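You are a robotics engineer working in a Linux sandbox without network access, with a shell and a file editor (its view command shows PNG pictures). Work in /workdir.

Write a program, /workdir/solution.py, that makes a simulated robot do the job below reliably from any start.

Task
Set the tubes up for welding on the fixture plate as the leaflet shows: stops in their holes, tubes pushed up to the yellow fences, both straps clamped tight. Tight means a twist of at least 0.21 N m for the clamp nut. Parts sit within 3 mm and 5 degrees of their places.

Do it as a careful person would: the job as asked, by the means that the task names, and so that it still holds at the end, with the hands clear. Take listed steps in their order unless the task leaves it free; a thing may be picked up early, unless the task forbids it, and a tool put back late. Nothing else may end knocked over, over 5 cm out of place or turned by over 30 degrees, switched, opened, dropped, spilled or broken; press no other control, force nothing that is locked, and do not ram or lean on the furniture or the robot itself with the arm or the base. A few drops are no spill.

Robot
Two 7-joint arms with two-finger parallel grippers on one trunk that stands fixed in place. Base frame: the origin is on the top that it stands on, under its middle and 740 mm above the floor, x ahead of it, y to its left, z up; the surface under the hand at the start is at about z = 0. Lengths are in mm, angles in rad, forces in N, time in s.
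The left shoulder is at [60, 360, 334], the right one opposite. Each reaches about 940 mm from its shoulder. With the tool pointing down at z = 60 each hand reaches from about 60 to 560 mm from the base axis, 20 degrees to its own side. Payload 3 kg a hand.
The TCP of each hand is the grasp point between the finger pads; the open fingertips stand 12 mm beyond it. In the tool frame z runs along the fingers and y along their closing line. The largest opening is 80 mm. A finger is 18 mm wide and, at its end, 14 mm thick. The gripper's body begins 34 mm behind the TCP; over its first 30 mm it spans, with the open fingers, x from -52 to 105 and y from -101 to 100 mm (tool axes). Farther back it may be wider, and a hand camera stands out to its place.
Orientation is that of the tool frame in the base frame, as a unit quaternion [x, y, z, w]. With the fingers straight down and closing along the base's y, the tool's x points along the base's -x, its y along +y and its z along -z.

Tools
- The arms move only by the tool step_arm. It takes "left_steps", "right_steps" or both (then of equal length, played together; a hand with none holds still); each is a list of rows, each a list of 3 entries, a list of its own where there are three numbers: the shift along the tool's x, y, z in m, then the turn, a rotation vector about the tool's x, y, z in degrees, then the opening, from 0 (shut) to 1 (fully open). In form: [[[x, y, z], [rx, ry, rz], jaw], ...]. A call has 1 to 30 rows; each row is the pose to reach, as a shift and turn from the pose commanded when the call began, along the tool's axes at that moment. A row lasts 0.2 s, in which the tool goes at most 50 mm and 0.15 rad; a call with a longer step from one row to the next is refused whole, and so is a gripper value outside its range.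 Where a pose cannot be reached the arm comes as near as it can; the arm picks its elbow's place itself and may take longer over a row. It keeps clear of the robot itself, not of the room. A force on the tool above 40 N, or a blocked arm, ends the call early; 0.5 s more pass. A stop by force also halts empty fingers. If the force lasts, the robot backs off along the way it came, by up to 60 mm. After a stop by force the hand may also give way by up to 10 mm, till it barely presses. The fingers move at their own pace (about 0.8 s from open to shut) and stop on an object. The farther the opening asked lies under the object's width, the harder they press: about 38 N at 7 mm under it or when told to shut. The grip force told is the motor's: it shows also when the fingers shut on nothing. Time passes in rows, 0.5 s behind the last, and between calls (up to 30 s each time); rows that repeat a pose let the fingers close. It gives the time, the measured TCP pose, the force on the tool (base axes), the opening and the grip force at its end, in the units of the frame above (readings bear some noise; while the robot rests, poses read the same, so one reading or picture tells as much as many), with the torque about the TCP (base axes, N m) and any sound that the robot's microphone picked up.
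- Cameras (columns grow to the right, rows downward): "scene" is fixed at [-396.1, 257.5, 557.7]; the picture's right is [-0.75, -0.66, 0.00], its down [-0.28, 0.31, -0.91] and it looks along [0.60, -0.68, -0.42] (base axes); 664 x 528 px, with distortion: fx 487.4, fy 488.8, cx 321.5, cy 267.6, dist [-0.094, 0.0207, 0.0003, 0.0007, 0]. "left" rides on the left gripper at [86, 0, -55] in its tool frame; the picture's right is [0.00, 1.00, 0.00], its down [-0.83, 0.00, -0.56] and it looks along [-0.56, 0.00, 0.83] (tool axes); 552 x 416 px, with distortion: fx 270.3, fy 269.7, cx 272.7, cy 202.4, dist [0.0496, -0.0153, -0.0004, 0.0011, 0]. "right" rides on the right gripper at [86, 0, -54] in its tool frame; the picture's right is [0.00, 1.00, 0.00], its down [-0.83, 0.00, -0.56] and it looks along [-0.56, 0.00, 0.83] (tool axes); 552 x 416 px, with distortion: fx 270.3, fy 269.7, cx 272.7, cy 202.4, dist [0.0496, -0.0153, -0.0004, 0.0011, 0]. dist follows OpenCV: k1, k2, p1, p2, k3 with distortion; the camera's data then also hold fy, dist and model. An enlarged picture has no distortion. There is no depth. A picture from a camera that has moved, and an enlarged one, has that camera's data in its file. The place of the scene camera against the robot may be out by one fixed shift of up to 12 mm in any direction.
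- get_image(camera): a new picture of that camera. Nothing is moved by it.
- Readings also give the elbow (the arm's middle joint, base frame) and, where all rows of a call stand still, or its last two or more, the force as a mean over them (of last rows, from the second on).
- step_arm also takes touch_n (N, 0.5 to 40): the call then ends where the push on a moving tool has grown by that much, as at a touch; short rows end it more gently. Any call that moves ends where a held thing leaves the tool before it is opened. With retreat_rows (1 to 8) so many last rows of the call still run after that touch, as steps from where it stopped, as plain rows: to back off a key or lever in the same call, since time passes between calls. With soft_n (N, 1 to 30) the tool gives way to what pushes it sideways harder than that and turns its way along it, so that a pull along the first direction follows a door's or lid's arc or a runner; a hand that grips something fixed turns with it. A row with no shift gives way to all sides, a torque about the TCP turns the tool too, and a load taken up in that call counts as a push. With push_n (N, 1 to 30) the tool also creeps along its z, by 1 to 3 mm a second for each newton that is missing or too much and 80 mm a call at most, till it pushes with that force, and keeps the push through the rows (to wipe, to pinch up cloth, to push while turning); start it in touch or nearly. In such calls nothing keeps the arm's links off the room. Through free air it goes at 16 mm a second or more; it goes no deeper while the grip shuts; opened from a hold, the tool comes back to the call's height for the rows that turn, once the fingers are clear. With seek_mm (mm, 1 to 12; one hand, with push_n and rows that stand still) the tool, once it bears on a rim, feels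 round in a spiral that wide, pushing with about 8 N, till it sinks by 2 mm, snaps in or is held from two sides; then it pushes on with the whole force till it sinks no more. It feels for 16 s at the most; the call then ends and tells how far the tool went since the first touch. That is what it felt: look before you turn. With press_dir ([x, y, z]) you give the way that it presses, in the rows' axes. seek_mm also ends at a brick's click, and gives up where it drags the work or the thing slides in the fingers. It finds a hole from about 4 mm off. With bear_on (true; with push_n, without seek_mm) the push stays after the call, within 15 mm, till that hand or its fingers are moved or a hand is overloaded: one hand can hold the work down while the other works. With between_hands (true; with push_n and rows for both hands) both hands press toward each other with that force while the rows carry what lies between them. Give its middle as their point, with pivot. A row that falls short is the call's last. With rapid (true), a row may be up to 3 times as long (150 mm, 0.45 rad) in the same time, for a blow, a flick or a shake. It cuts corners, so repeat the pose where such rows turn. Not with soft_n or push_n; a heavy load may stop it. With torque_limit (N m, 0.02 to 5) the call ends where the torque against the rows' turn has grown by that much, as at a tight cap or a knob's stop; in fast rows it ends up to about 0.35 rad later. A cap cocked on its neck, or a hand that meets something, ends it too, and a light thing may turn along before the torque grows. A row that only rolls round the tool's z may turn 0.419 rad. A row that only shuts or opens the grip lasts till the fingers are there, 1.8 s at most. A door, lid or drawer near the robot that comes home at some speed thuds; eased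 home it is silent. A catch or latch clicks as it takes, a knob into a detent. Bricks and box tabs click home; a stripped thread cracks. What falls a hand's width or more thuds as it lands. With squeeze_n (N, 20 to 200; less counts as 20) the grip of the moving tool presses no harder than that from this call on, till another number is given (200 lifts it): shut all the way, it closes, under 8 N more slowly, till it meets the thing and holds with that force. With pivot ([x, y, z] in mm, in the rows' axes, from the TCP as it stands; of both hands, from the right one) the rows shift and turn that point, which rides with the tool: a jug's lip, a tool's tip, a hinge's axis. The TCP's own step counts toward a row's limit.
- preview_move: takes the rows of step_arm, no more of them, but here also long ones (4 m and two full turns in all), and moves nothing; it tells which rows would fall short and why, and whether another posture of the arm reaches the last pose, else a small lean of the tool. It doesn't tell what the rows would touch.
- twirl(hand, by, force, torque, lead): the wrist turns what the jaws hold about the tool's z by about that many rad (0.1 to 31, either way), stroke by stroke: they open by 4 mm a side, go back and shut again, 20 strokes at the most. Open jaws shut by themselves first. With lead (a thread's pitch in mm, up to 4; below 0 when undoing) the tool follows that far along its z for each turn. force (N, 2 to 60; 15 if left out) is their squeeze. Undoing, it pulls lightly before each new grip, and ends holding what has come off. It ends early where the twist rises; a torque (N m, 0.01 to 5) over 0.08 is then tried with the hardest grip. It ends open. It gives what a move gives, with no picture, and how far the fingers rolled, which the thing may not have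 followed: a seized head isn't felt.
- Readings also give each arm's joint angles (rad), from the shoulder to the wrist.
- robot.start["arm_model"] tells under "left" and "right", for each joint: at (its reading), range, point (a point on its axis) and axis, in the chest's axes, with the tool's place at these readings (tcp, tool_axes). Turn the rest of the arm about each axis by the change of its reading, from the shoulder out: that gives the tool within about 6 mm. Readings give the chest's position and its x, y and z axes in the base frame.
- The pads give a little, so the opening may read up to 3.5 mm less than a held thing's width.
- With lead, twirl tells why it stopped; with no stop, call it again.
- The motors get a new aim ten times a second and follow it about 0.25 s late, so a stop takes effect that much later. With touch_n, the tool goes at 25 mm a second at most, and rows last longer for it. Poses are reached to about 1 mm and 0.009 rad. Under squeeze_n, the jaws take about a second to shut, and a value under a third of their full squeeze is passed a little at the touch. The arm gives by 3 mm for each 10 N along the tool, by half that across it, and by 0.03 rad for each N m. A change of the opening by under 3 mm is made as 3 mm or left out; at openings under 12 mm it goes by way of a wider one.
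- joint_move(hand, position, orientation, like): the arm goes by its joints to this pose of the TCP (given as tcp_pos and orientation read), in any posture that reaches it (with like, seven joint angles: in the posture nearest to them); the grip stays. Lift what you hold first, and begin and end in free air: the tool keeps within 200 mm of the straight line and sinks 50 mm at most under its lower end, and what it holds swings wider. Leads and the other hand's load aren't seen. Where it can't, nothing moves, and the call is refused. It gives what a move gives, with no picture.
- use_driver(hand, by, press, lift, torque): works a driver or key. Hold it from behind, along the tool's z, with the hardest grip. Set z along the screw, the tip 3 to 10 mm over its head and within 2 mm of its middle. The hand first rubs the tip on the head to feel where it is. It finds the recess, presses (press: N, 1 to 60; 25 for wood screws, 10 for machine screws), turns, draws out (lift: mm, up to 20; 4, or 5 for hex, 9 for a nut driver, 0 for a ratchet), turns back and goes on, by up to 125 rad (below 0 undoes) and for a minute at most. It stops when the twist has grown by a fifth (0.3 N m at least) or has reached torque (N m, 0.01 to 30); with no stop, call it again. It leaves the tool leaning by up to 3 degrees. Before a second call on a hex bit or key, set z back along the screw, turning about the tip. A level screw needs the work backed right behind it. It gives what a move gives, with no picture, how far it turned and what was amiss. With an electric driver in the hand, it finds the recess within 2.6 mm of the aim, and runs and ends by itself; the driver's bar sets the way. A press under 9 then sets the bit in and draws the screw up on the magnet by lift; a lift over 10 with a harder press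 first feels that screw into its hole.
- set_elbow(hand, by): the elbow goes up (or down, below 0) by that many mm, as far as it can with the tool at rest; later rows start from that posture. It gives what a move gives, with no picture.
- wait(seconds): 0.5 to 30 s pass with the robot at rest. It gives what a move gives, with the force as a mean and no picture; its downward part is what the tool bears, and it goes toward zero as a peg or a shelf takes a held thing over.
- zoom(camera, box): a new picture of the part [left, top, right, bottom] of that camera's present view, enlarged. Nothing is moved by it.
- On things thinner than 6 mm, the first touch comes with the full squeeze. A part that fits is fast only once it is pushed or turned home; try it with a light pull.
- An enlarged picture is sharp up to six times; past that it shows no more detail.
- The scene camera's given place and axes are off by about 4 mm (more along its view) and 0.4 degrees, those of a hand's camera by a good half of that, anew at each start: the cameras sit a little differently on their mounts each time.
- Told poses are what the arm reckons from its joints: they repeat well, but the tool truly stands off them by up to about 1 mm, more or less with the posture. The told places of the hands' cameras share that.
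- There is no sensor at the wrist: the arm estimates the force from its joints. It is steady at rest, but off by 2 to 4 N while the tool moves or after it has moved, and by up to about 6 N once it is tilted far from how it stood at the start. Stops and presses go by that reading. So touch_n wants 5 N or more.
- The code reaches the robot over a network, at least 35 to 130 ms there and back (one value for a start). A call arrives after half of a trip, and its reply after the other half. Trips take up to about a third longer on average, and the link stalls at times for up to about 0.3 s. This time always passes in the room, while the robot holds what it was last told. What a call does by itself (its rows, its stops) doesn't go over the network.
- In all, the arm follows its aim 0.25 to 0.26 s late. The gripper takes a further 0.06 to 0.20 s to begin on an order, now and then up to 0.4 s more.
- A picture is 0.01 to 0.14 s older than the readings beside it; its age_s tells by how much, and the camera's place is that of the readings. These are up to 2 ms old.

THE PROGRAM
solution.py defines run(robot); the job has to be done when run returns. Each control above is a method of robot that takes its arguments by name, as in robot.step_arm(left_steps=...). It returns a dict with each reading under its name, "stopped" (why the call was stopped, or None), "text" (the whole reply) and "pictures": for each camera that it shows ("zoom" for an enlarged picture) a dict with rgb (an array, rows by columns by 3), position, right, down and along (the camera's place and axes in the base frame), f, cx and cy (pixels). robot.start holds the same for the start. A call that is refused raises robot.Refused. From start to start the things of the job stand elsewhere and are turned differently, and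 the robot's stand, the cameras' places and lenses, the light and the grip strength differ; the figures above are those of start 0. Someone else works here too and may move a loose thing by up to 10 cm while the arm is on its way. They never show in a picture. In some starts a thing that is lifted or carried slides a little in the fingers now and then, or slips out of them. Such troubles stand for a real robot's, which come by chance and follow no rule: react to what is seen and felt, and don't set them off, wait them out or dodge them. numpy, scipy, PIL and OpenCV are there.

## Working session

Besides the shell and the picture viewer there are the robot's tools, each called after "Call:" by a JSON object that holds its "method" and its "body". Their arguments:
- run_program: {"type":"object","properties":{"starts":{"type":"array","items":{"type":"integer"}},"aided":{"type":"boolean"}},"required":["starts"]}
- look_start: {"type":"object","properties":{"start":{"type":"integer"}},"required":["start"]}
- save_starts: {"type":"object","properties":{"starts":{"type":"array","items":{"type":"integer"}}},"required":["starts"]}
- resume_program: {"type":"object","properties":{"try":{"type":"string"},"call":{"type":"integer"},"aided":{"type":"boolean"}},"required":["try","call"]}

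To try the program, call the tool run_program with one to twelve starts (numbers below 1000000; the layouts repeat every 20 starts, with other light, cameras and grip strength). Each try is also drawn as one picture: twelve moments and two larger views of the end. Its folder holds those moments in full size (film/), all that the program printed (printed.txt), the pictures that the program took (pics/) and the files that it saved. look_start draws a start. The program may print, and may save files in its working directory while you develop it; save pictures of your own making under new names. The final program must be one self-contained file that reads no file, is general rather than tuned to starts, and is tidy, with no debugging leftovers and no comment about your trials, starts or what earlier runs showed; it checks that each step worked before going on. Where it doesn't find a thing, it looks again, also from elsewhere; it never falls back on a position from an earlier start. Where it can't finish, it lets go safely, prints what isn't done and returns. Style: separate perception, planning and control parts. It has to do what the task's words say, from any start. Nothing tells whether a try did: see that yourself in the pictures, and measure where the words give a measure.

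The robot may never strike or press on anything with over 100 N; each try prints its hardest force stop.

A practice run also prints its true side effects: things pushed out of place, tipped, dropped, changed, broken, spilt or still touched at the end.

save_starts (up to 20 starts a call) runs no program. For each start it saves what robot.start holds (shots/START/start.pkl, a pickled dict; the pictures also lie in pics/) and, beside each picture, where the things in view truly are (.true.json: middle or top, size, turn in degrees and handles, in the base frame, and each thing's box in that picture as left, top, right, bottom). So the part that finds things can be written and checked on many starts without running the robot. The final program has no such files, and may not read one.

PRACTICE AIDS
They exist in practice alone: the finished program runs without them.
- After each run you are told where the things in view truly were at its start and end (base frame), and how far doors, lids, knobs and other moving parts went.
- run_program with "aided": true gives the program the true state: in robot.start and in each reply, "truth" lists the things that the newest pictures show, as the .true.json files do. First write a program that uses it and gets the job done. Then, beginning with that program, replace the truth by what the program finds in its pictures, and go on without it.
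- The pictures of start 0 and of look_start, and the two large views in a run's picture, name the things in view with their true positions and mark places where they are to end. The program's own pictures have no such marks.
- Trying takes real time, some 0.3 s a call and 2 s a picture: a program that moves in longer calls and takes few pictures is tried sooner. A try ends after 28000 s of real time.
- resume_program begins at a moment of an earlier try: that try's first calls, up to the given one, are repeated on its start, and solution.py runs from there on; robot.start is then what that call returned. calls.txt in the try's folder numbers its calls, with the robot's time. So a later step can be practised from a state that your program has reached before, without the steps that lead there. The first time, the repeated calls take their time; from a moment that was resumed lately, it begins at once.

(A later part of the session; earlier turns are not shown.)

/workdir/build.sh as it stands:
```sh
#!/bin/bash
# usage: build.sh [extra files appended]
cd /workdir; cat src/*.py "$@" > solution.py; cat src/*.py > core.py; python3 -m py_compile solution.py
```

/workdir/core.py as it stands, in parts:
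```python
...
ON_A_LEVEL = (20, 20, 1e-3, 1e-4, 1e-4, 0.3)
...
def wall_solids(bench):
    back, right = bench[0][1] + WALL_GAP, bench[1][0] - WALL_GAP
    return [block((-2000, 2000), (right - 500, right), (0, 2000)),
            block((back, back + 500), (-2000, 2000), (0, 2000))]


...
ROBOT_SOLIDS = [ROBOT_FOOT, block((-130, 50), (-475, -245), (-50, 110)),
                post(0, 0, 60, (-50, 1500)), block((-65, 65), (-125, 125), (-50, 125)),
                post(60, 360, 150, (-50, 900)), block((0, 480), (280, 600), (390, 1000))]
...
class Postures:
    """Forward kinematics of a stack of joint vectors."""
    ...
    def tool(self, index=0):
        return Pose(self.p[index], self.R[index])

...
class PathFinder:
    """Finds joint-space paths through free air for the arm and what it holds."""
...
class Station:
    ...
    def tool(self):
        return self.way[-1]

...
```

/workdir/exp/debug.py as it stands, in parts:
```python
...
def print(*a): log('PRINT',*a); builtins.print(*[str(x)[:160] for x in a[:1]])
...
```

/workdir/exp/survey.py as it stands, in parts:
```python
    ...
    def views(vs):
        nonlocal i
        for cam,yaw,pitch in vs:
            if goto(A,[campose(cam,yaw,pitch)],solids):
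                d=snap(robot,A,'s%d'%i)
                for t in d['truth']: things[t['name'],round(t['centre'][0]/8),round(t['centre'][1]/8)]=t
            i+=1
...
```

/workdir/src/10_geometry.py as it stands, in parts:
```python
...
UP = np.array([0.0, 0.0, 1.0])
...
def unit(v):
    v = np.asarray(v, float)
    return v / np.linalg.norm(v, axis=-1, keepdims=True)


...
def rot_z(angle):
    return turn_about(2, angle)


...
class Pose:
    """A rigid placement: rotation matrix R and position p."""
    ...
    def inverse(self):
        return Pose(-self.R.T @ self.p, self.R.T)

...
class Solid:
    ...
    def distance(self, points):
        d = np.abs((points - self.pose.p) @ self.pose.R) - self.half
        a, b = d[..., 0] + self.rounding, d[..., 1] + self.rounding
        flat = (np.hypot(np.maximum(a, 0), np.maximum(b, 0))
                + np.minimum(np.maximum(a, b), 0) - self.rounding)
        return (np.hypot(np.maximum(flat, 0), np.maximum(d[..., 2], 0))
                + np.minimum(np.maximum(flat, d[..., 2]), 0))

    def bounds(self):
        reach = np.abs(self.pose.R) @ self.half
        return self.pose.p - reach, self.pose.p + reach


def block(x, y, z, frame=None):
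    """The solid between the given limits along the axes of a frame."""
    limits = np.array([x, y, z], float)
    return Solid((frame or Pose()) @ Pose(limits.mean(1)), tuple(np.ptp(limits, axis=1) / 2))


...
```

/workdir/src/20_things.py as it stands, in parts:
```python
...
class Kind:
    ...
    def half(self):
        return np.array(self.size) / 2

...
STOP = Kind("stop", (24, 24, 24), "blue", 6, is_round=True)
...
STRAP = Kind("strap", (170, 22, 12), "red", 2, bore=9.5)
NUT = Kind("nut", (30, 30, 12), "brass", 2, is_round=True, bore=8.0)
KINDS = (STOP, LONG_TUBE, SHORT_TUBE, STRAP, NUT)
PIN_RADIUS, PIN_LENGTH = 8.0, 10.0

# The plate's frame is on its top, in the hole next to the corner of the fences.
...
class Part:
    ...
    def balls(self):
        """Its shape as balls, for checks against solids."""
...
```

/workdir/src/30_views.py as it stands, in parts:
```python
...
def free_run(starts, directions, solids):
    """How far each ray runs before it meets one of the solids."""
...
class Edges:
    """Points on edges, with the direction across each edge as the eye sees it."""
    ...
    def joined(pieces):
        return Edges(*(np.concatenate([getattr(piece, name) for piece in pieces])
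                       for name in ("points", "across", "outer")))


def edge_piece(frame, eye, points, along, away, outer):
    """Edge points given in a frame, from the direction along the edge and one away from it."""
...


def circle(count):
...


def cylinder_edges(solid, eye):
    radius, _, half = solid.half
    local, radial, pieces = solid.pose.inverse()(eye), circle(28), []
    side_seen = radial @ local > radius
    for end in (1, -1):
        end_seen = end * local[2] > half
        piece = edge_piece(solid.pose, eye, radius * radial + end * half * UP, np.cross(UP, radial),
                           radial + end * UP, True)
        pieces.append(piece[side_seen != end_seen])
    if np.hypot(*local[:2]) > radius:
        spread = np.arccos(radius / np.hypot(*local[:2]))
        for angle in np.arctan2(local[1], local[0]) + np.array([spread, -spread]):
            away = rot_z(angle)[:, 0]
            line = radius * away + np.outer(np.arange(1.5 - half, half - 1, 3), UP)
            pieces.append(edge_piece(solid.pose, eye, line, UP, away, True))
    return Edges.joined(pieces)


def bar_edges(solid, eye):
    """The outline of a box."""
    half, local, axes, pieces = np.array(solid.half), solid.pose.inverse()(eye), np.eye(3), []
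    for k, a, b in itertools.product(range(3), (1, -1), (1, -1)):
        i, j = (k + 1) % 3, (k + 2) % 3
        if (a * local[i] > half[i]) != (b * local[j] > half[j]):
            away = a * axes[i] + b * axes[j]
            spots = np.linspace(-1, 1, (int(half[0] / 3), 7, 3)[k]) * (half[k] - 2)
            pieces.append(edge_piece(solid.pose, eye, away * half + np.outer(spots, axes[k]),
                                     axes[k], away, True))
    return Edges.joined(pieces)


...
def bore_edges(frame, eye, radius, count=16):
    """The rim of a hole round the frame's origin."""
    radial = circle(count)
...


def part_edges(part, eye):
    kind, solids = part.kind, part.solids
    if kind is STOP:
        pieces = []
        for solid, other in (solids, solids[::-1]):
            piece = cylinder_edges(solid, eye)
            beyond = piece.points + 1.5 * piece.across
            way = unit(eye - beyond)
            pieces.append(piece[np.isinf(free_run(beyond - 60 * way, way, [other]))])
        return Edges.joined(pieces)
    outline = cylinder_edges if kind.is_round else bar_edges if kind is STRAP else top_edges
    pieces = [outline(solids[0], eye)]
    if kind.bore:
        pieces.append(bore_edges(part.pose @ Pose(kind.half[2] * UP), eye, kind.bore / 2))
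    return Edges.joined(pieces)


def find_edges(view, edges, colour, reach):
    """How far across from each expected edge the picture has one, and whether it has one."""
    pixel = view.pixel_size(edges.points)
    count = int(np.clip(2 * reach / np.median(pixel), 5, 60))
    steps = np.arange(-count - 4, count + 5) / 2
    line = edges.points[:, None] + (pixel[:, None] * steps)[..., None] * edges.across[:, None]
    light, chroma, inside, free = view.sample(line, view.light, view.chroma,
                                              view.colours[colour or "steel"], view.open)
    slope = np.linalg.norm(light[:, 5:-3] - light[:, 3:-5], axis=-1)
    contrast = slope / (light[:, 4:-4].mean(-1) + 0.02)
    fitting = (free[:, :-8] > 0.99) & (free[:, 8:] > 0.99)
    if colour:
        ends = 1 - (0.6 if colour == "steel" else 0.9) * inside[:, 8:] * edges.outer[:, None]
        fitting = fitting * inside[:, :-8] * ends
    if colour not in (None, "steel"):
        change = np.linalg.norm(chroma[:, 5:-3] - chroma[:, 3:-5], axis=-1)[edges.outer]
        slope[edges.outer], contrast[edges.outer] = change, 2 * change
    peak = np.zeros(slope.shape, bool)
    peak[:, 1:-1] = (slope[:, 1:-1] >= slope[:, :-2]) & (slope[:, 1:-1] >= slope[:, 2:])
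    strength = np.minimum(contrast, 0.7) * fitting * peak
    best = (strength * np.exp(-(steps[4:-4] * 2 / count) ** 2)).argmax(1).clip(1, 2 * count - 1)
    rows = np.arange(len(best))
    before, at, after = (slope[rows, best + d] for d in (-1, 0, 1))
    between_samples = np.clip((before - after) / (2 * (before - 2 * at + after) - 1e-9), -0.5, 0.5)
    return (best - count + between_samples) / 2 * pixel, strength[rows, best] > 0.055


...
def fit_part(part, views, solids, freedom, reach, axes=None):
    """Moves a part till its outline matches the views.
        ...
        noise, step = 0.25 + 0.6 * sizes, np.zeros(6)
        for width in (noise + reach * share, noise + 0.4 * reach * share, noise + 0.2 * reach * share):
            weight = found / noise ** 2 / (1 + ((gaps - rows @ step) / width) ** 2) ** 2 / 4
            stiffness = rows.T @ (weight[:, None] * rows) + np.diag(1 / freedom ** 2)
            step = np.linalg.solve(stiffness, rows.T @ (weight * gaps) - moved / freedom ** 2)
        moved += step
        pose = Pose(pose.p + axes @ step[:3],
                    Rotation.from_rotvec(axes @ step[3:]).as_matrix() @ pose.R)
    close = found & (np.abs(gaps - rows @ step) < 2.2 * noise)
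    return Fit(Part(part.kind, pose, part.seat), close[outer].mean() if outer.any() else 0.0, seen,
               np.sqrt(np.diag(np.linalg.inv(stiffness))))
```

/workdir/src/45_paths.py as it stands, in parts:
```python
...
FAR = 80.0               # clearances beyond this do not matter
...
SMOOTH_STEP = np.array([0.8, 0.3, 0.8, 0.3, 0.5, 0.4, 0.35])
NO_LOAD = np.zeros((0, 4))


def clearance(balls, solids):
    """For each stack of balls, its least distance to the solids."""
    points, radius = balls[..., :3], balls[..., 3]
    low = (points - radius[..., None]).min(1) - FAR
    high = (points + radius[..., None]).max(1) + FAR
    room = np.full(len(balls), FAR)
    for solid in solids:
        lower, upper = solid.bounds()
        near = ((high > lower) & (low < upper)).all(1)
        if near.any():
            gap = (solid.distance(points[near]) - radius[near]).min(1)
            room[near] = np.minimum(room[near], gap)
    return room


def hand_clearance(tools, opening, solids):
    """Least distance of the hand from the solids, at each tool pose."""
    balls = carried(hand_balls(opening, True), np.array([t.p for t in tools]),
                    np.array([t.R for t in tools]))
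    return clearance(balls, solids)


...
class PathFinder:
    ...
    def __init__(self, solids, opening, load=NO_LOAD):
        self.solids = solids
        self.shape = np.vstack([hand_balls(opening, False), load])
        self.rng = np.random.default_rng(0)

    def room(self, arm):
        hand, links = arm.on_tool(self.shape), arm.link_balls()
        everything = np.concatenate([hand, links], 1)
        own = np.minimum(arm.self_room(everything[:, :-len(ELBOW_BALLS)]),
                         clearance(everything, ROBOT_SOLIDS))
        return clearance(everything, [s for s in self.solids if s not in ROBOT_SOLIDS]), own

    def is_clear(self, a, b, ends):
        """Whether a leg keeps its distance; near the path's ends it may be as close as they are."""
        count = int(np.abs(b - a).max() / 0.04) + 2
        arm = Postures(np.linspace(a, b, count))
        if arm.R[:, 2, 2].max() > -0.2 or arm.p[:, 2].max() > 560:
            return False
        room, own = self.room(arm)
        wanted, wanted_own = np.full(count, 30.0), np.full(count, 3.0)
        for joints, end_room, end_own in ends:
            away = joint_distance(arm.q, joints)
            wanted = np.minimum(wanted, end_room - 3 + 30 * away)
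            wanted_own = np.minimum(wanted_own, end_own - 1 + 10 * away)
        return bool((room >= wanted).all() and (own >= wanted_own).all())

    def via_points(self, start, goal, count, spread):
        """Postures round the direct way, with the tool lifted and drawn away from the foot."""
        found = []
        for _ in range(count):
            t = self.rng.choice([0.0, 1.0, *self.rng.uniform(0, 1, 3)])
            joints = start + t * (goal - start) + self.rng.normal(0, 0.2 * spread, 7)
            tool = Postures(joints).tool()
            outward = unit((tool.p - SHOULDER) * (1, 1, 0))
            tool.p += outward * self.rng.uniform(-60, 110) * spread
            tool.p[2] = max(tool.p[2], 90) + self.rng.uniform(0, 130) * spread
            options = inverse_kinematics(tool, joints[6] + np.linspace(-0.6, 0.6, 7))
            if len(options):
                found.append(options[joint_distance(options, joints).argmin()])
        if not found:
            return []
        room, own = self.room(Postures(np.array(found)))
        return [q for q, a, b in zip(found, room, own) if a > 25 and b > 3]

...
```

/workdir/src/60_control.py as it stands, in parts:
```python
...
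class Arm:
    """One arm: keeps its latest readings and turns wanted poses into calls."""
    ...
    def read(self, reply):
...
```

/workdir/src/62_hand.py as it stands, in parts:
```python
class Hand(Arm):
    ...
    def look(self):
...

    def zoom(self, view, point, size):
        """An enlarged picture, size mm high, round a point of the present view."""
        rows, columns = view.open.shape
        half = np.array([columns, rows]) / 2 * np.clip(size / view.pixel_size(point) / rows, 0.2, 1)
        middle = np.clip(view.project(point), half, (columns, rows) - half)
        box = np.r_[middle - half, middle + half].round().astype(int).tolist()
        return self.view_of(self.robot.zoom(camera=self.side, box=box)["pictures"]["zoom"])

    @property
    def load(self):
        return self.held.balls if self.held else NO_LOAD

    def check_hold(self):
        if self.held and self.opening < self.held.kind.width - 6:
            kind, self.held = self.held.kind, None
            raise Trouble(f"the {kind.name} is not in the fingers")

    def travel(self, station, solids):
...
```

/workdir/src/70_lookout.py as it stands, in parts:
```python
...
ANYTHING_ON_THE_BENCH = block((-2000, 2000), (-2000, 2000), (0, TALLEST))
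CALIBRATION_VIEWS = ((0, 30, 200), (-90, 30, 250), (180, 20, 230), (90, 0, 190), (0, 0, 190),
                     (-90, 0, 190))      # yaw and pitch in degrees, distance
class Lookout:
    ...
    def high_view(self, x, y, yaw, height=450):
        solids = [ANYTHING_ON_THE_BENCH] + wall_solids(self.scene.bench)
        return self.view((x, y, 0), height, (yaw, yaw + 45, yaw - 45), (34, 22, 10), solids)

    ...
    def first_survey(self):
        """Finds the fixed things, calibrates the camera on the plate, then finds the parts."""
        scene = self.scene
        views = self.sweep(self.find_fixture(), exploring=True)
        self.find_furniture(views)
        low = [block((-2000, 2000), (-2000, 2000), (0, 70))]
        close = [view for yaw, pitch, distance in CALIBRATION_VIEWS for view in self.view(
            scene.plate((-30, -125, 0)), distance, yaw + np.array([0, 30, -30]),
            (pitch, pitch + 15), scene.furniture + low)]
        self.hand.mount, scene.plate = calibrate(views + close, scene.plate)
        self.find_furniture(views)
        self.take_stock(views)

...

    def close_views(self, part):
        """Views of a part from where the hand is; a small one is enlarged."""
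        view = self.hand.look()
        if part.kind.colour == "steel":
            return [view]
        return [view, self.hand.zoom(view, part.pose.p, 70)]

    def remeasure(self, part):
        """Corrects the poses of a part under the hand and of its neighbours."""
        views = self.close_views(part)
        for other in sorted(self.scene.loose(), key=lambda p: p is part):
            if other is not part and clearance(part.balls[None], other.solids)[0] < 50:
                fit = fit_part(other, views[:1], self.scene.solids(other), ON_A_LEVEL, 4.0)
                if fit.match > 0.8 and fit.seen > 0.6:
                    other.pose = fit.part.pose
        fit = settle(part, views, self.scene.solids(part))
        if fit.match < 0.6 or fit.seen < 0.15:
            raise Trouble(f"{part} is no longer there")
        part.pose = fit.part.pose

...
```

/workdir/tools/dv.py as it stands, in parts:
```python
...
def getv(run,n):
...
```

View /workdir/v/t.png

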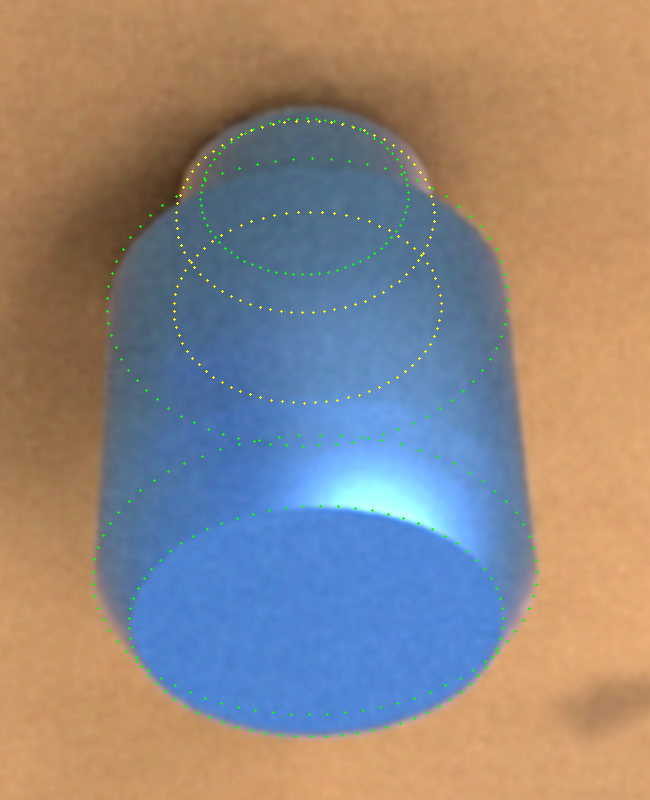

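```bash
cd /workdir; export OMP_NUM_THREADS=1 OPENBLAS_NUM_THREADS=1; python3 - <<'E'
import re
def sub(f,a,b,cnt=1):
    s=open(f).read(); assert a in s,(f,a); open(f,'w').write(s.replace(a,b,cnt))
s=open('src/30_views.py').read()
i=s.index('def cylinder_edges'); j=s.index('def bar_edges')
s=s[:i]+'''def turned_edges(frame, eye, profile):
    """The outline of a convex turned shape and the rim of its top; profile lists (r, z) upward."""
    local, radial, pieces = frame.inverse()(eye), circle(28), []
    slopes = [(0, -1)] + [(b[1] - a[1], a[0] - b[0]) for a, b in zip(profile, profile[1:])] + [(0, 1)]
    normals = [unit(r * radial + z * UP) for r, z in slopes]
    for k, (radius, z) in enumerate(profile):
        points = radius * radial + z * UP
        below, above = (((local - points) * n).sum(1) > 0 for n in normals[k:k + 2])
        outer = below != above
        away = np.where(outer[:, None], normals[k] + normals[k + 1], radial)
        piece = edge_piece(frame, eye, points, np.cross(UP, radial), away, outer)
        pieces.append(piece[outer | (above & (k == len(profile) - 1))])
    (radius, low), (_, high) = profile[:2]
    if np.hypot(*local[:2]) > radius:
        spread = np.arccos(radius / np.hypot(*local[:2]))
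        for angle in np.arctan2(local[1], local[0]) + np.array([spread, -spread]):
            away = rot_z(angle)[:, 0]
            line = radius * away + np.outer(np.arange(low + 1.5, high - 1, 3), UP)
            pieces.append(edge_piece(frame, eye, line, UP, away, True))
    return Edges.joined(pieces)


'''+s[j:]
i=s.index('def part_edges'); j=s.index('def find_edges')
s=s[:i]+'''def part_edges(part, eye):
    kind, solids = part.kind, part.solids
    if kind is STOP:
        pieces = []
        for profile, other in zip(STOP_PROFILES, solids[::-1]):
            piece = turned_edges(part.pose, eye, profile)
            beyond = piece.points + 1.5 * piece.across
            way = unit(eye - beyond)
            hidden = np.isfinite(free_run(beyond - 60 * way, way, [other]))
            pieces.append(piece[~hidden | (~piece.outer & (other is solids[1]))])
    elif kind is NUT:
        pieces = [turned_edges(part.pose, eye, NUT_PROFILE)]
    else:
        pieces = [(bar_edges if kind is STRAP else top_edges)(solids[0], eye)]
    if kind.bore:
        pieces.append(bore_edges(part.pose @ Pose(kind.half[2] * UP), eye, kind.bore / 2))
    return Edges.joined(pieces)


'''+s[j:]
open('src/30_views.py','w').write(s)
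sub('src/20_things.py','PIN_RADIUS, PIN_LENGTH = 8.0, 10.0\n','''PIN_RADIUS, PIN_LENGTH = 7.7, 10.0
STOP_PROFILES = ([(12, -12), (12, 8), (10, 12)], [(PIN_RADIUS, -22), (PIN_RADIUS, -12)])
NUT_PROFILE = [(15, -6), (15, 6)]
''')
sub('src/30_views.py','(np.abs(gaps - rows @ step) < 2.2 * noise)','(np.abs(gaps - rows @ step) < np.maximum(2.2 * noise, 1.1))')
# per-solid margins
s=open('src/45_paths.py').read()
i=s.index('def clearance'); j=s.index('def hand_clearance')
s=s[:i]+'''def clearances(balls, solids):
    """For each stack of balls, its least distance to each of the solids."""
    points, radius = balls[..., :3], balls[..., 3]
    low = (points - radius[..., None]).min(1) - FAR
    high = (points + radius[..., None]).max(1) + FAR
    room = np.full((len(balls), len(solids)), FAR)
    for k, solid in enumerate(solids):
        lower, upper = solid.bounds()
        near = ((high > lower) & (low < upper)).all(1)
        if near.any():
            room[near, k] = (solid.distance(points[near]) - radius[near]).min(1)
    return room


def clearance(balls, solids):
    return clearances(balls, solids).min(1, initial=FAR)


'''+s[j:]
s=s.replace('''        self.solids = solids
''','''        self.solids = [s for s in solids if s not in ROBOT_SOLIDS] + [ANY_LOOSE_PART]
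''')
s=s.replace("return clearance(everything, [s for s in self.solids if s not in ROBOT_SOLIDS]), own","return clearances(everything, self.solids), own")
s=s.replace('''        wanted, wanted_own = np.full(count, 30.0), np.full(count, 3.0)
''','''        wanted, wanted_own = TRAVEL_ROOM, 3.0
''')
s=s.replace("wanted = np.minimum(wanted, end_room - 3 + 30 * away)","wanted = np.minimum(wanted, end_room - 2 - np.abs(end_room) / 4 + 30 * away[:, None])")
s=s.replace("zip(found, room, own) if a > 25 and b > 3]","zip(found, room.min(1), own) if a > TRAVEL_ROOM and b > 3]")
s=s.replace("NO_LOAD = np.zeros((0, 4))\n","NO_LOAD = np.zeros((0, 4))\nTRAVEL_ROOM = 28.0\nANY_LOOSE_PART = block((-2000, 2000), (-2000, 2000), (-100, 25))\n")
open('src/45_paths.py','w').write(s)
sub('src/70_lookout.py','''        solids = [ANYTHING_ON_THE_BENCH] + wall_solids(self.scene.bench)
''','''        scene = self.scene
        solids = (scene.solids() + [ANY_LOW_THING] if scene.parts
                  else wall_solids(scene.bench) + [ANYTHING_ON_THE_BENCH])
''')
sub('src/70_lookout.py','''        low = [block((-2000, 2000), (-2000, 2000), (0, 70))]
''','')
sub('src/70_lookout.py','scene.furniture + low)','scene.furniture + [ANY_LOW_THING])')
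sub('src/70_lookout.py','''CALIBRATION_VIEWS''','''ANY_LOW_THING = block((-2000, 2000), (-2000, 2000), (0, 70))
CALIBRATION_VIEWS''')
E
./build.sh exp/debug.py; python3 - <<'E'
import sys; sys.path.insert(0,'/workdir/tools')
from dv import *
v=getv('018_start9',14); v0=getv('018_start9',13)
p=min(v.parts,key=lambda p:np.linalg.norm(p.pose.p[:2]-(80,-730)))
for vs in ([v],[v0],[v0,v]):
    f=fit_part(p,vs,[],ON_A_LEVEL,6); print(f.match,f.part.pose.p,f.spread[:2])
E
python3 tools/tp.py 3 21 26 38
```

```text
0.3877551020408163 [  82.1 -728.8   22. ] [0.3 0.2]
0.8571428571428571 [  82.1 -729.1   22. ] [0.4 0.2]
0.5918367346938775 [  82.1 -728.9   22. ] [0.2 0.2]
3 t 3 12 3 n 0.35 plate [-0.4 -0.2  0.2] wall 5.0 back -6 blk [-1.4  0.9] leaf [([-1, -136], 139), ([0, -3], 428)]  err 2.2 clutter []
21 t 2 9 3 n 0.25 plate [0.7 0.2 0.1] wall 4.8 back -4 blk [0.8 2. ] leaf [([0, -113], 186), ([3, 1], 424)]  err 1.9 clutter []
26 t 2 8 3 n 0.41 plate [-0.3  1.  -0.2] wall 6.4 back -5 blk [-0.4  2.7] leaf [([-13, 695], 252), ([2, 3], 424)]  err 2.3 clutter []
38 t 2 9 3 n 0.48 plate [-0.6  0.7  0.4] wall 6.0 back -6 blk [-0.8  2.1] leaf [([0, 1], 422), ([-3, -116], 186)]  err 1.8 clutter []
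```

```bash
cd /workdir; python3 - <<'E'
def sub(f,a,b,cnt=1):
    s=open(f).read(); assert a in s,(f,a); open(f,'w').write(s.replace(a,b,cnt))
def cut(f,a,b,new=''):
    s=open(f).read(); i=s.index(a); j=s.index(b,i); open(f,'w').write(s[:i]+new+s[j:])
cut('src/62_hand.py','    def zoom','    @property\n    def load')
cut('src/70_lookout.py','    def close_views','    def remeasure')
sub('src/70_lookout.py','views = self.close_views(part)\n        for other','views = [self.hand.look()]\n        for other')
sub('src/70_lookout.py','views = self.close_views(part)','views = [hand.look()]')
sub('src/70_lookout.py','fit_part(other, views[:1],','fit_part(other, views,')
E
cat > tools/ed.py <<'E'
def sub(f,a,b,cnt=1):
    f='/workdir/src/'+f if '/' not in f else f
    s=open(f).read(); assert a in s,(f,a); open(f,'w').write(s.replace(a,b,cnt))
def cut(f,a,b,new=''):
    f='/workdir/src/'+f if '/' not in f else f
    s=open(f).read(); i=s.index(a); j=s.index(b,i) if b else len(s); open(f,'w').write(s[:i]+new+s[j:])
E
./build.sh exp/debug.py
```

```text
(no output)
```

Call:
{"method": "run_program", "body": {"starts": [9]}}

```text
start 9: the program ran to its end; ended at 250 s after 152 calls; force stops 0; side effects: wf stop2 is still touched; picture: runs/019_start9/film.png
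truly, at the start (base frame, mm): long tube middle [557.0, -107.0, 13.0], turned 180.0 degrees; long tube middle [370.0, -154.0, 13.0], turned -1.0 degrees; short tube middle [247.0, -250.0, 13.0], turned -36.0 degrees; short tube middle [468.0, -286.0, 13.0], turned 89.0 degrees; short tube middle [68.0, -589.0, 13.0], turned -111.0 degrees; round stop middle [165.0, -483.0, 17.0], turned 49.0 degrees; round stop middle [81.0, -729.0, 17.0], turned 127.0 degrees; round stop middle [23.0, -763.0, 17.0], turned -98.0 degrees; round stop middle [106.0, -461.0, 17.0], turned -175.0 degrees; round stop middle [448.0, -754.0, 17.0], turned -128.0 degrees; round stop middle [206.0, -658.0, 17.0], turned 21.0 degrees; clamp strap middle [558.0, -759.0, 6.0], turned -46.0 degrees; clamp strap middle [439.0, -654.0, 6.0], turned -88.0 degrees; clamp nut middle [363.0, -771.0, 6.0], turned -110.0 degrees; clamp nut middle [497.0, -608.0, 6.0], turned 85.0 degrees; rubber glide middle [486.0, -6.0, 6.0], turned -90.0 degrees
truly, at the end (base frame, mm): long tube middle [557.0, -107.0, 13.0], turned 180.0 degrees; long tube middle [370.0, -154.0, 13.0], turned -1.0 degrees; short tube middle [247.0, -250.0, 13.0], turned -36.0 degrees; short tube middle [468.0, -286.0, 13.0], turned 89.0 degrees; short tube middle [68.0, -589.0, 13.0], turned -111.0 degrees; round stop middle [38.0, -722.0, 12.0], turned 106.0 degrees; round stop middle [345.0, -635.0, 112.0], turned 24.0 degrees; round stop middle [448.0, -754.0, 17.0], turned -128.0 degrees; clamp strap middle [558.0, -759.0, 6.0], turned -46.0 degrees; clamp strap middle [439.0, -654.0, 6.0], turned -88.0 degrees; clamp nut middle [363.0, -771.0, 6.0], turned -110.0 degrees; clamp nut middle [497.0, -608.0, 6.0], turned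 85.0 degrees; stop block middle [260.0, -765.0, 9.0], turned -90.0 degrees; welding leaflet middle [646.0, -419.0, 133.0], turned -89.0 degrees; upturned stool frame middle [335.0, 315.0, 60.0], turned -90.0 degrees; feet leaflet middle [629.0, 315.0, 133.0], turned -90.0 degrees
Looking again: the stop cannot be set down in this grip.
Looking again: the stop cannot be set down in this grip.
Looking again: the stop at (112, -697) is no longer there.
Looking again: the stop cannot be set down in this grip.
The job is not finished: the stop cannot be set down in this grip.
```

```bash
cd /workdir; cat runs/019_start9/log.txt | cut -c1-230
```

```text
  45 stock v12 14s [6, 2, 3, 2, 2] plate [ 364.65 -364.98   20.54] clutter []
  45 == put_in stop [-150.    0.   12.]
  45 pick the stop at (79, -730) cost 0.6 0.1 0.2 (78,-730,27.9 y0 p-15) -> (215,-366,38.4 y135 p-15) open 40.0 40.0
  63   settle v13 stop m 0.88 s 1.00 d [ 3.09  0.99 -0.  ] at [  82.07 -728.86   22.  ] sd [0.36 0.25]
  68   descend gap 0.8 off [0.4  0.16] cmd [-0.1   0.14  0.3 ] deg 0.34 F [2.  1.  2.5] 
  71   picked w 22.6 F [ 1.   1.  -1.6]
  75   swing False [-0.2  -0.05 -0.38  2.75 -2.62 -0.53  0.33] [-0.24  0.11 -0.76  2.73 -0.71  0.01 -1.11] None
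  75   swing False [ 0.8  -0.09 -1.36  2.74 -2.7  -0.53  0.39] [-0.24  0.11 -0.76  2.73 -0.71  0.01 -1.11] None
  75   swing False [-1.85  0.24  1.66  2.79  2.69 -0.54  0.9 ] [-0.24  0.11 -0.76  2.73 -0.71  0.01 -1.11] None
  75   swing False [-0.07 -0.07 -0.49  2.75 -2.69 -0.55  0.38] [-0.24  0.11 -0.76  2.73 -0.71  0.01 -1.11] None
  75   swing False [ 0.76 -0.09 -1.31  2.75 -2.7  -0.53  0.39] [-0.24  0.11 -0.76  2.73 -0.71  0.01 -1.11] None
  75   swing False [-1.86  0.23  1.67  2.79  2.69 -0.54  0.9 ] [-0.24  0.11 -0.76  2.73 -0.71  0.01 -1.11] None
  75   swing False [-0.07 -0.07 -0.49  2.75 -2.69 -0.55  0.38] [-0.24  0.11 -0.76  2.73 -0.71  0.01 -1.11] None
  75   swing False [ 0.76 -0.09 -1.31  2.75 -2.7  -0.53  0.39] [-0.24  0.11 -0.76  2.73 -0.71  0.01 -1.11] None
  75   swing False [-1.86  0.23  1.67  2.79  2.69 -0.54  0.9 ] [-0.24  0.11 -0.76  2.73 -0.71  0.01 -1.11] None
  75 PRINT Looking again: the stop cannot be set down in this grip.
  80   held v14 m 0.81 s 0.60 d [-0.88  0.13 -0.32] deg [-0.02  0.5   0.01] sd [1.09 0.78]
  80   shift [-1.61 -0.9 ]
  85   descend gap 0.4 off [-0.09 -0.27] cmd [-0.11 -0.03 -0.14] deg 0.09 F [-0.5  1.7  3.8] 
 110 stock v20 13s [6, 2, 3, 2, 2] plate [ 364.65 -364.98   20.54] clutter []
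 110 == put_in stop [-150.    0.   12.]
 110 pick the stop at (111, -721) cost 0.6 0.1 0.2 (110,-721,27.9 y0 p-15) -> (215,-366,38.4 y135 p-15) open 40.0 40.0
 128   settle v21 stop m 0.83 s 1.00 d [ 3.05  0.14 -0.  ] at [ 114.21 -721.07   22.  ] sd [0.41 0.26]
 133   descend gap 0.3 off [-0.34 -0.13] cmd [-0.46  0.03 -0.1 ] deg 0.40 F [0.5 0.4 1.7] 
 136   picked w 22.6 F [ 1.2  2.3 -0.8]
 140   swing False [-0.18 -0.05 -0.39  2.75 -2.62 -0.53  0.34] [-0.21  0.07 -0.76  2.75 -0.74 -0.03 -1.04] None
 140   swing False [ 0.8  -0.09 -1.35  2.74 -2.7  -0.54  0.39] [-0.21  0.07 -0.76  2.75 -0.74 -0.03 -1.04] None
 140   swing False [-1.85  0.24  1.66  2.79  2.69 -0.54  0.9 ] [-0.21  0.07 -0.76  2.75 -0.74 -0.03 -1.04] None
 140   swing False [-0.01 -0.06 -0.55  2.75 -2.69 -0.56  0.39] [-0.21  0.07 -0.76  2.75 -0.74 -0.03 -1.04] None
 140   swing False [ 0.81 -0.09 -1.37  2.74 -2.71 -0.54  0.39] [-0.21  0.07 -0.76  2.75 -0.74 -0.03 -1.04] None
 140   swing False [-1.84  0.24  1.65  2.79  2.69 -0.54  0.9 ] [-0.21  0.07 -0.76  2.75 -0.74 -0.03 -1.04] None
 140   swing False [-0.01 -0.06 -0.55  2.75 -2.69 -0.56  0.39] [-0.21  0.07 -0.76  2.75 -0.74 -0.03 -1.04] None
 140   swing False [ 0.81 -0.09 -1.37  2.74 -2.71 -0.54  0.39] [-0.21  0.07 -0.76  2.75 -0.74 -0.03 -1.04] None
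 140   swing False [-1.84  0.24  1.65  2.79  2.69 -0.54  0.9 ] [-0.21  0.07 -0.76  2.75 -0.74 -0.03 -1.04] None
 140 PRINT Looking again: the stop cannot be set down in this grip.
 145   held v22 m 0.84 s 0.60 d [-0.59  0.15 -0.13] deg [-0.01  0.13  0.  ] sd [1.09 0.74]
 145   shift [-0.82 -0.37]
 150   descend gap 0.4 off [-0.01 -0.08] cmd [-0.09  0.18  0.02] deg 0.33 F [-0.2  1.5  1. ] 
 174 stock v28 11s [6, 2, 3, 2, 2] plate [ 364.65 -364.98   20.54] clutter []
 174 == put_in stop [-150.    0.   12.]
 174 pick the stop at (112, -697) cost 0.6 0.1 0.2 (111,-697,27.9 y0 p-15) -> (215,-366,38.4 y135 p-15) open 40.0 40.0
 193   settle v29 stop m 0.00 s 1.00 d [0. 0. 0.] at [ 112.26 -696.58   22.  ] sd [20. 20.]
 193 PRINT Looking again: the stop at (112, -697) is no longer there.
 217 stock v35 11s [6, 2, 3, 2, 2] plate [ 364.65 -364.98   20.54] clutter []
 217 == put_in stop [-150.    0.   12.]
 217 pick the stop at (21, -765) cost 0.6 0.2 0.2 (22,-764,27.9 y-150 p-15) -> (215,-366,38.4 y135 p-15) open 40.0 40.0
 232   swing True [-0.28  0.05 -0.13  2.46  0.18  0.85  0.91] [-0.5   0.05  0.09  2.46  0.16  0.84  0.92] None
 236   settle v36 stop m 0.78 s 1.00 d [ 0.38  0.19 -0.  ] at [  21.88 -764.49   22.  ] sd [0.4  0.34]
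 240   descend gap 0.1 off [-0.25  0.5 ] cmd [-0.55  0.7  -0.1 ] deg 0.19 F [0.5 0.9 2.6] 
 244   picked w 22.6 F [1.4 1.4 0.5]
 247   swing False [-0.07 -0.05 -0.51  2.75 -2.67 -0.55  0.47] [-0.36  0.11 -0.7   2.77 -1.35 -0.22  0.81] None
 247   swing False [-0.26 -0.1  -0.18  2.66 -2.46 -0.5   0.67] [-0.36  0.11 -0.7   2.77 -1.35 -0.22  0.81] None
 247   swing False [-1.85  0.24  1.66  2.79  2.69 -0.54  0.9 ] [-0.36  0.11 -0.7   2.77 -1.35 -0.22  0.81] None
 247   swing False [ 0.01 -0.06 -0.57  2.75 -2.71 -0.56  0.45] [-0.36  0.11 -0.7   2.77 -1.35 -0.22  0.81] None
 247   swing False [-0.26 -0.1  -0.18  2.66 -2.46 -0.5   0.67] [-0.36  0.11 -0.7   2.77 -1.35 -0.22  0.81] None
 247   swing False [-1.85  0.24  1.66  2.79  2.69 -0.54  0.9 ] [-0.36  0.11 -0.7   2.77 -1.35 -0.22  0.81] None
 247   swing False [ 0.01 -0.06 -0.57  2.75 -2.71 -0.56  0.45] [-0.36  0.11 -0.7   2.77 -1.35 -0.22  0.81] None
 247   swing False [-0.26 -0.1  -0.18  2.66 -2.46 -0.5   0.67] [-0.36  0.11 -0.7   2.77 -1.35 -0.22  0.81] None
 247   swing False [-1.85  0.24  1.66  2.79  2.69 -0.54  0.9 ] [-0.36  0.11 -0.7   2.77 -1.35 -0.22  0.81] None
 247 PRINT Looking again: the stop cannot be set down in this grip.
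 247   swing False [-0.96  0.15 -0.37  2.69  0.91  0.39 -2.19] [-0.36  0.11 -0.7   2.77 -1.35 -0.22  0.81] None
 247   swing False [-0.45  0.22 -0.87  2.67  1.06  0.48 -2.29] [-0.36  0.11 -0.7   2.77 -1.35 -0.22  0.81] None
 247   swing False [-1.56  0.13  0.21  2.71  0.76  0.33 -2.09] [-0.36  0.11 -0.7   2.77 -1.35 -0.22  0.81] None
 247   swing False [-0.96  0.15 -0.37  2.69  0.91  0.39 -2.19] [-0.36  0.11 -0.7   2.77 -1.35 -0.22  0.81] None
 247   swing False [-0.45  0.22 -0.87  2.67  1.06  0.48 -2.29] [-0.36  0.11 -0.7   2.77 -1.35 -0.22  0.81] None
 247   swing False [-1.56  0.13  0.21  2.71  0.76  0.33 -2.09] [-0.36  0.11 -0.7   2.77 -1.35 -0.22  0.81] None
 247   swing False [-0.96  0.15 -0.37  2.69  0.91  0.39 -2.19] [-0.36  0.11 -0.7   2.77 -1.35 -0.22  0.81] None
 247   swing False [-0.45  0.22 -0.87  2.67  1.06  0.48 -2.29] [-0.36  0.11 -0.7   2.77 -1.35 -0.22  0.81] None
 247   swing False [-1.56  0.13  0.21  2.71  0.76  0.33 -2.09] [-0.36  0.11 -0.7   2.77 -1.35 -0.22  0.81] None
 247 PRINT The job is not finished: the stop cannot be set down in this grip.
```

```bash
cd /workdir; sed -n 26,48p runs/019_start9/calls.txt | cut -c1-250; cat exp/common.py | head -40
```

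```text
26 44.9 s get_image
27 58.9 s step_arm
28 63.4 s joint_move
29 63.5 s get_image
30 63.7 s preview_move
31 66.8 s step_arm
32 68.2 s step_arm
33 69.4 s step_arm
34 71.0 s step_arm
35 74.8 s joint_move
36 79.9 s joint_move
37 80.0 s get_image
38 80.2 s preview_move
39 83.3 s step_arm
40 84.7 s step_arm
41 85.9 s step_arm
42 87.5 s step_arm
43 88.8 s step_arm
44 92.3 s joint_move
45 92.4 s get_image
46 94.5 s joint_move
47 94.6 s get_image
48 97.3 s joint_move

import pickle, time
np.set_printoptions(precision=2,suppress=True,linewidth=170)
def keep(name,pic,arm,reply=None):
    pic=dict(pic); pic['tool_p']=arm.pose.p; pic['tool_R']=arm.pose.R; pic['q']=arm.joints; pic['opening']=arm.opening
    if reply is not None: pic['truth']=reply.get('truth')
    pickle.dump(pic,open(name+'.pkl','wb')); cv2.imwrite(name+'.png',pic['rgb'][:,:,::-1])
def goto(A,tools,solids,load=NO_LOAD,fold=None):
    q,r=postures_along(tools,solids)
    if fold is not None:
        m=(np.abs(q[:,4])>1.7)==fold; q,r=q[m],r[m]
    if not len(q): print('no posture',tools[0].p); return False
    cost=joint_distance(q,A.joints)*0.5+2*awkwardness(q)-np.minimum(r,40)/12
    g=q[cost.argmin()]
    path=PathFinder(solids,A.opening,load).find(A.joints,g)
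    if path is None: print('no path',g); return False
    for w in path:
        if not A.swing_to(w): print('swing failed',w,A.reply['stopped']); return False
    if np.abs(A.joints-g).max()>0.15: print('posture differs',g,A.joints)
    return True
def campose(cam,yaw,pitch):
    R=tool_axes(np.radians(yaw),np.radians(pitch)); return Pose(np.array(cam,float)-R@[86,0,-55],R)
def park(robot):
    L=Arm(robot,'left'); L.move(L.pose.shifted([0,0,420-L.pose.p[2]]),Pose((380,420,420),L.pose.R),step=45); return L
def snap(robot,A,name):
    d=robot.get_image(camera='right'); keep(name,d['pictures']['right'],A,d); return d
def basic_solids(wall):
    return ROBOT_SOLIDS+[block((-500,1500),(-2000,2000),(-100,0)),block((-500,1500),(wall-500,wall),(0,2000)),block((760,1500),(-2000,2000),(0,2000))]
def truth_of(d,name): return [t for t in d['truth'] if t['name']==name]
```

```bash
cd /workdir; cat > exp/probe_jm.py <<'E'
np.set_printoptions(precision=2,suppress=True,linewidth=170)
def run(robot):
    A=Arm(robot,'right'); print(A.joints,A.pose.p)
    for q in ([-0.2,-0.05,-0.38,2.75,-2.62,-0.53,0.33],[-0.2,-0.05,-0.38,2.75,-2.62,-0.45,0.33],[-0.2,-0.05,-0.38,2.75,-2.62,-0.35,0.33]):
        q=np.array(q); t=Postures(q).tool()
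        try:
            A.read(robot.joint_move(hand='right',position=t.p.tolist(),orientation=Rotation.from_matrix(t.R).as_quat().tolist(),like=q.tolist())); print('ok',A.joints,A.reply['text'][:200]); break
        except robot.Refused as e: print('refused',t.p,e)
E
./build.sh exp/probe_jm.py
```

```text
(no output)
```

Call:
{"method": "resume_program", "body": {"try": "019_start9", "call": 35}}

```text
start 9: the program ran to its end; ended at 75 s after 3 calls; force stops 0; side effects: wf stop1 is still touched; picture: runs/020_start9/film.png
truly, at the start (base frame, mm): long tube middle [557.0, -107.0, 13.0], turned 180.0 degrees; long tube middle [370.0, -154.0, 13.0], turned -1.0 degrees; short tube middle [247.0, -250.0, 13.0], turned -36.0 degrees; short tube middle [468.0, -286.0, 13.0], turned 89.0 degrees; short tube middle [68.0, -589.0, 13.0], turned -111.0 degrees; round stop middle [165.0, -483.0, 17.0], turned 49.0 degrees; round stop middle [81.0, -729.0, 17.0], turned 127.0 degrees; round stop middle [23.0, -763.0, 17.0], turned -98.0 degrees; round stop middle [106.0, -461.0, 17.0], turned -175.0 degrees; round stop middle [448.0, -754.0, 17.0], turned -128.0 degrees; round stop middle [206.0, -658.0, 17.0], turned 21.0 degrees; clamp strap middle [558.0, -759.0, 6.0], turned -46.0 degrees; clamp strap middle [439.0, -654.0, 6.0], turned -88.0 degrees; clamp nut middle [363.0, -771.0, 6.0], turned -110.0 degrees; clamp nut middle [497.0, -608.0, 6.0], turned 85.0 degrees; rubber glide middle [486.0, -6.0, 6.0], turned -90.0 degrees
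truly, at the end (base frame, mm): long tube middle [557.0, -107.0, 13.0], turned 180.0 degrees; long tube middle [370.0, -154.0, 13.0], turned -1.0 degrees; short tube middle [247.0, -250.0, 13.0], turned -36.0 degrees; short tube middle [468.0, -286.0, 13.0], turned 89.0 degrees; short tube middle [68.0, -589.0, 13.0], turned -111.0 degrees; round stop middle [327.0, -713.0, 117.0], turned 172.0 degrees; round stop middle [23.0, -763.0, 17.0], turned -98.0 degrees; round stop middle [448.0, -754.0, 17.0], turned -128.0 degrees; round stop middle [206.0, -658.0, 17.0], turned 21.0 degrees; clamp strap middle [558.0, -759.0, 6.0], turned -46.0 degrees; clamp strap middle [439.0, -654.0, 6.0], turned -88.0 degrees; clamp nut middle [363.0, -771.0, 6.0], turned -110.0 degrees; clamp nut middle [497.0, -608.0, 6.0], turned 85.0 degrees; stop block middle [260.0, -765.0, 9.0], turned -90.0 degrees; upturned stool frame middle [335.0, 315.0, 60.0], turned -90.0 degrees; welding leaflet middle [646.0, -419.0, 133.0], turned -89.0 degrees
[-0.24  0.11 -0.76  2.73 -0.71  0.01 -1.11] [ 328.6 -707.4  126.1]
refused [ 295.54 -402.65  154.58] it found no way there; nothing moved
refused [ 304.94 -415.33  145.95] it found no way there; nothing moved
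refused [ 316.77 -432.19  136.92] it found no way there; nothing moved
```

```bash
cd /workdir; python3 - <<'E'
from core import *
np.set_printoptions(precision=2,suppress=True,linewidth=170)
a=np.array([-0.24,0.11,-0.76,2.73,-0.71,0.01,-1.11])
for b in ([-0.2,-0.05,-0.38,2.75,-2.62,-0.53,0.33],[-0.2,-0.05,-0.38,2.75,-2.62,-0.35,0.33]):
    P=Postures(np.linspace(a,b,9)); pf=PathFinder([],24.)
    r,o=pf.room(P)
    for i in range(9): print(P.p[i],'tilt %.0f'%np.degrees(np.arccos(-P.R[i,2,2])),'own %.0f'%o[i], 'wrist',P.wrist[i])
a=np.array([-0.36,0.11,-0.7,2.77,-1.35,-0.22,0.81])
for b in ([-0.26,-0.1,-0.18,2.66,-2.46,-0.5,0.67],[-0.96,0.15,-0.37,2.69,0.91,0.39,-2.19]):
    P=Postures(np.linspace(a,b,7)); r,o=pf.room(P); print()
    for i in range(7): print(P.p[i],'tilt %.0f'%np.degrees(np.arccos(-P.R[i,2,2])),'own %.0f'%o[i])
E
grep -l "joint_move\|swing_to" exp/*.py; ls runs
```

```text
[ 332.75 -707.39  127.24] tilt 19 own 78 wrist [ 226.79 -621.92  306.29]
[ 369.28 -669.74  134.34] tilt 21 own 72 wrist [ 240.27 -612.17  309.37]
[ 396.   -623.78  140.54] tilt 23 own 64 wrist [ 253.14 -601.77  312.87]
[ 410.09 -573.02  145.5 ] tilt 24 own 53 wrist [ 265.36 -590.74  316.77]
[ 410.08 -521.88  149.02] tilt 24 own 48 wrist [ 276.9  -579.11  321.01]
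[ 396.08 -475.14  151.15] tilt 23 own 50 wrist [ 287.7  -566.92  325.57]
[ 369.93 -437.41  152.24] tilt 22 own 58 wrist [ 297.74 -554.19  330.4 ]
[ 334.93 -412.44  153.02] tilt 19 own 70 wrist [ 306.98 -540.98  335.47]
[ 295.54 -402.65  154.58] tilt 16 own 46 wrist [ 315.4  -527.32  340.73]
[ 332.75 -707.39  127.24] tilt 19 own 78 wrist [ 226.79 -621.92  306.29]
[ 365.1  -670.57  131.6 ] tilt 21 own 72 wrist [ 240.27 -612.17  309.37]
[ 388.51 -627.97  135.17] tilt 22 own 64 wrist [ 253.14 -601.77  312.87]
[ 401.19 -582.5   137.67] tilt 22 own 53 wrist [ 265.36 -590.74  316.77]
[ 402.33 -537.64  138.97] tilt 22 own 48 wrist [ 276.9  -579.11  321.01]
[ 392.34 -497.07  139.12] tilt 21 own 50 wrist [ 287.7  -566.92  325.57]
[ 372.82 -464.26  138.4 ] tilt 20 own 58 wrist [ 297.74 -554.19  330.4 ]
[ 346.45 -442.02  137.38] tilt 17 own 72 wrist [ 306.98 -540.98  335.47]
[ 316.77 -432.19  136.92] tilt 13 own 64 wrist [ 315.4  -527.32  340.73]

[ 343.34 -631.93  121.34] tilt 21 own 44
[ 377.87 -582.75  136.23] tilt 23 own 46
[ 398.6  -531.54  150.59] tilt 25 own 52
[ 406.1  -482.44  163.49] tilt 26 own 62
[ 402.21 -439.22  174.4 ] tilt 25 own 75
[ 389.93 -404.89  183.32] tilt 24 own 80
[ 372.94 -381.31  190.83] tilt 21 own 80

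[ 343.34 -631.93  121.34] tilt 21 own 44
[ 318.07 -697.09  122.04] tilt 21 own 67
[ 273.59 -743.54  119.  ] tilt 18 own 77
[ 222.79 -766.52  111.72] tilt 13 own 78
[ 178.51 -768.37  101.33] tilt 7 own 79
[ 149.86 -757.32   90.38] tilt 6 own 80
[ 139.77 -744.7    82.09] tilt 15 own 80
exp/common.py
exp/debug.py
exp/probe_jm.py
002_start1
003_start1
004_start1
005_start16
006_start0
007_start0
008_start0
009_start4
010_start16
010_start4
011_start4
012_start0
012_start1
012_start2
012_start3
012_start4
012_start5
012_start6
012_start7
012_start8
012_start9
013_start10
013_start11
013_start12
013_start13
013_start14
013_start15
013_start16
013_start17
013_start18
013_start19
014_start0
015_start0
015_start1
015_start2
015_start3
015_start4
015_start5
015_start6
015_start7
015_start8
015_start9
016_start3
017_start21
017_start24
017_start26
017_start28
017_start30
017_start33
017_start35
017_start36
017_start38
017_start39
018_start9
019_start9
020_start9
```

```bash
cd /workdir; cat > exp/probe_jm.py <<'E'
np.set_printoptions(precision=2,suppress=True,linewidth=170)
def run(robot):
    A=Arm(robot,'right'); a=A.joints.copy()
    def go(q,tag):
        q=np.array(q); t=Postures(q).tool()
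        try:
            A.read(robot.joint_move(hand='right',position=t.p.tolist(),orientation=Rotation.from_matrix(t.R).as_quat().tolist(),like=q.tolist())); print(tag,'ok',A.joints,A.pose.p.round()); return True
        except robot.Refused as e: print(tag,'refused',q,t.p.round()); return False
    b=np.array([-0.2,-0.05,-0.38,2.75,-2.62,-0.53,0.33])
    for t in np.linspace(0,1,9)[1:]: go(a+t*(b-a),'%.2f'%t)
    go(a,'back')
    for q6 in (-0.1,-0.2,-0.3,-0.4,-0.5):
        q=a.copy(); q[5]=q6; go(q,'q6')
    go(a,'back')
E
./build.sh exp/probe_jm.py
```

```text
(no output)
```

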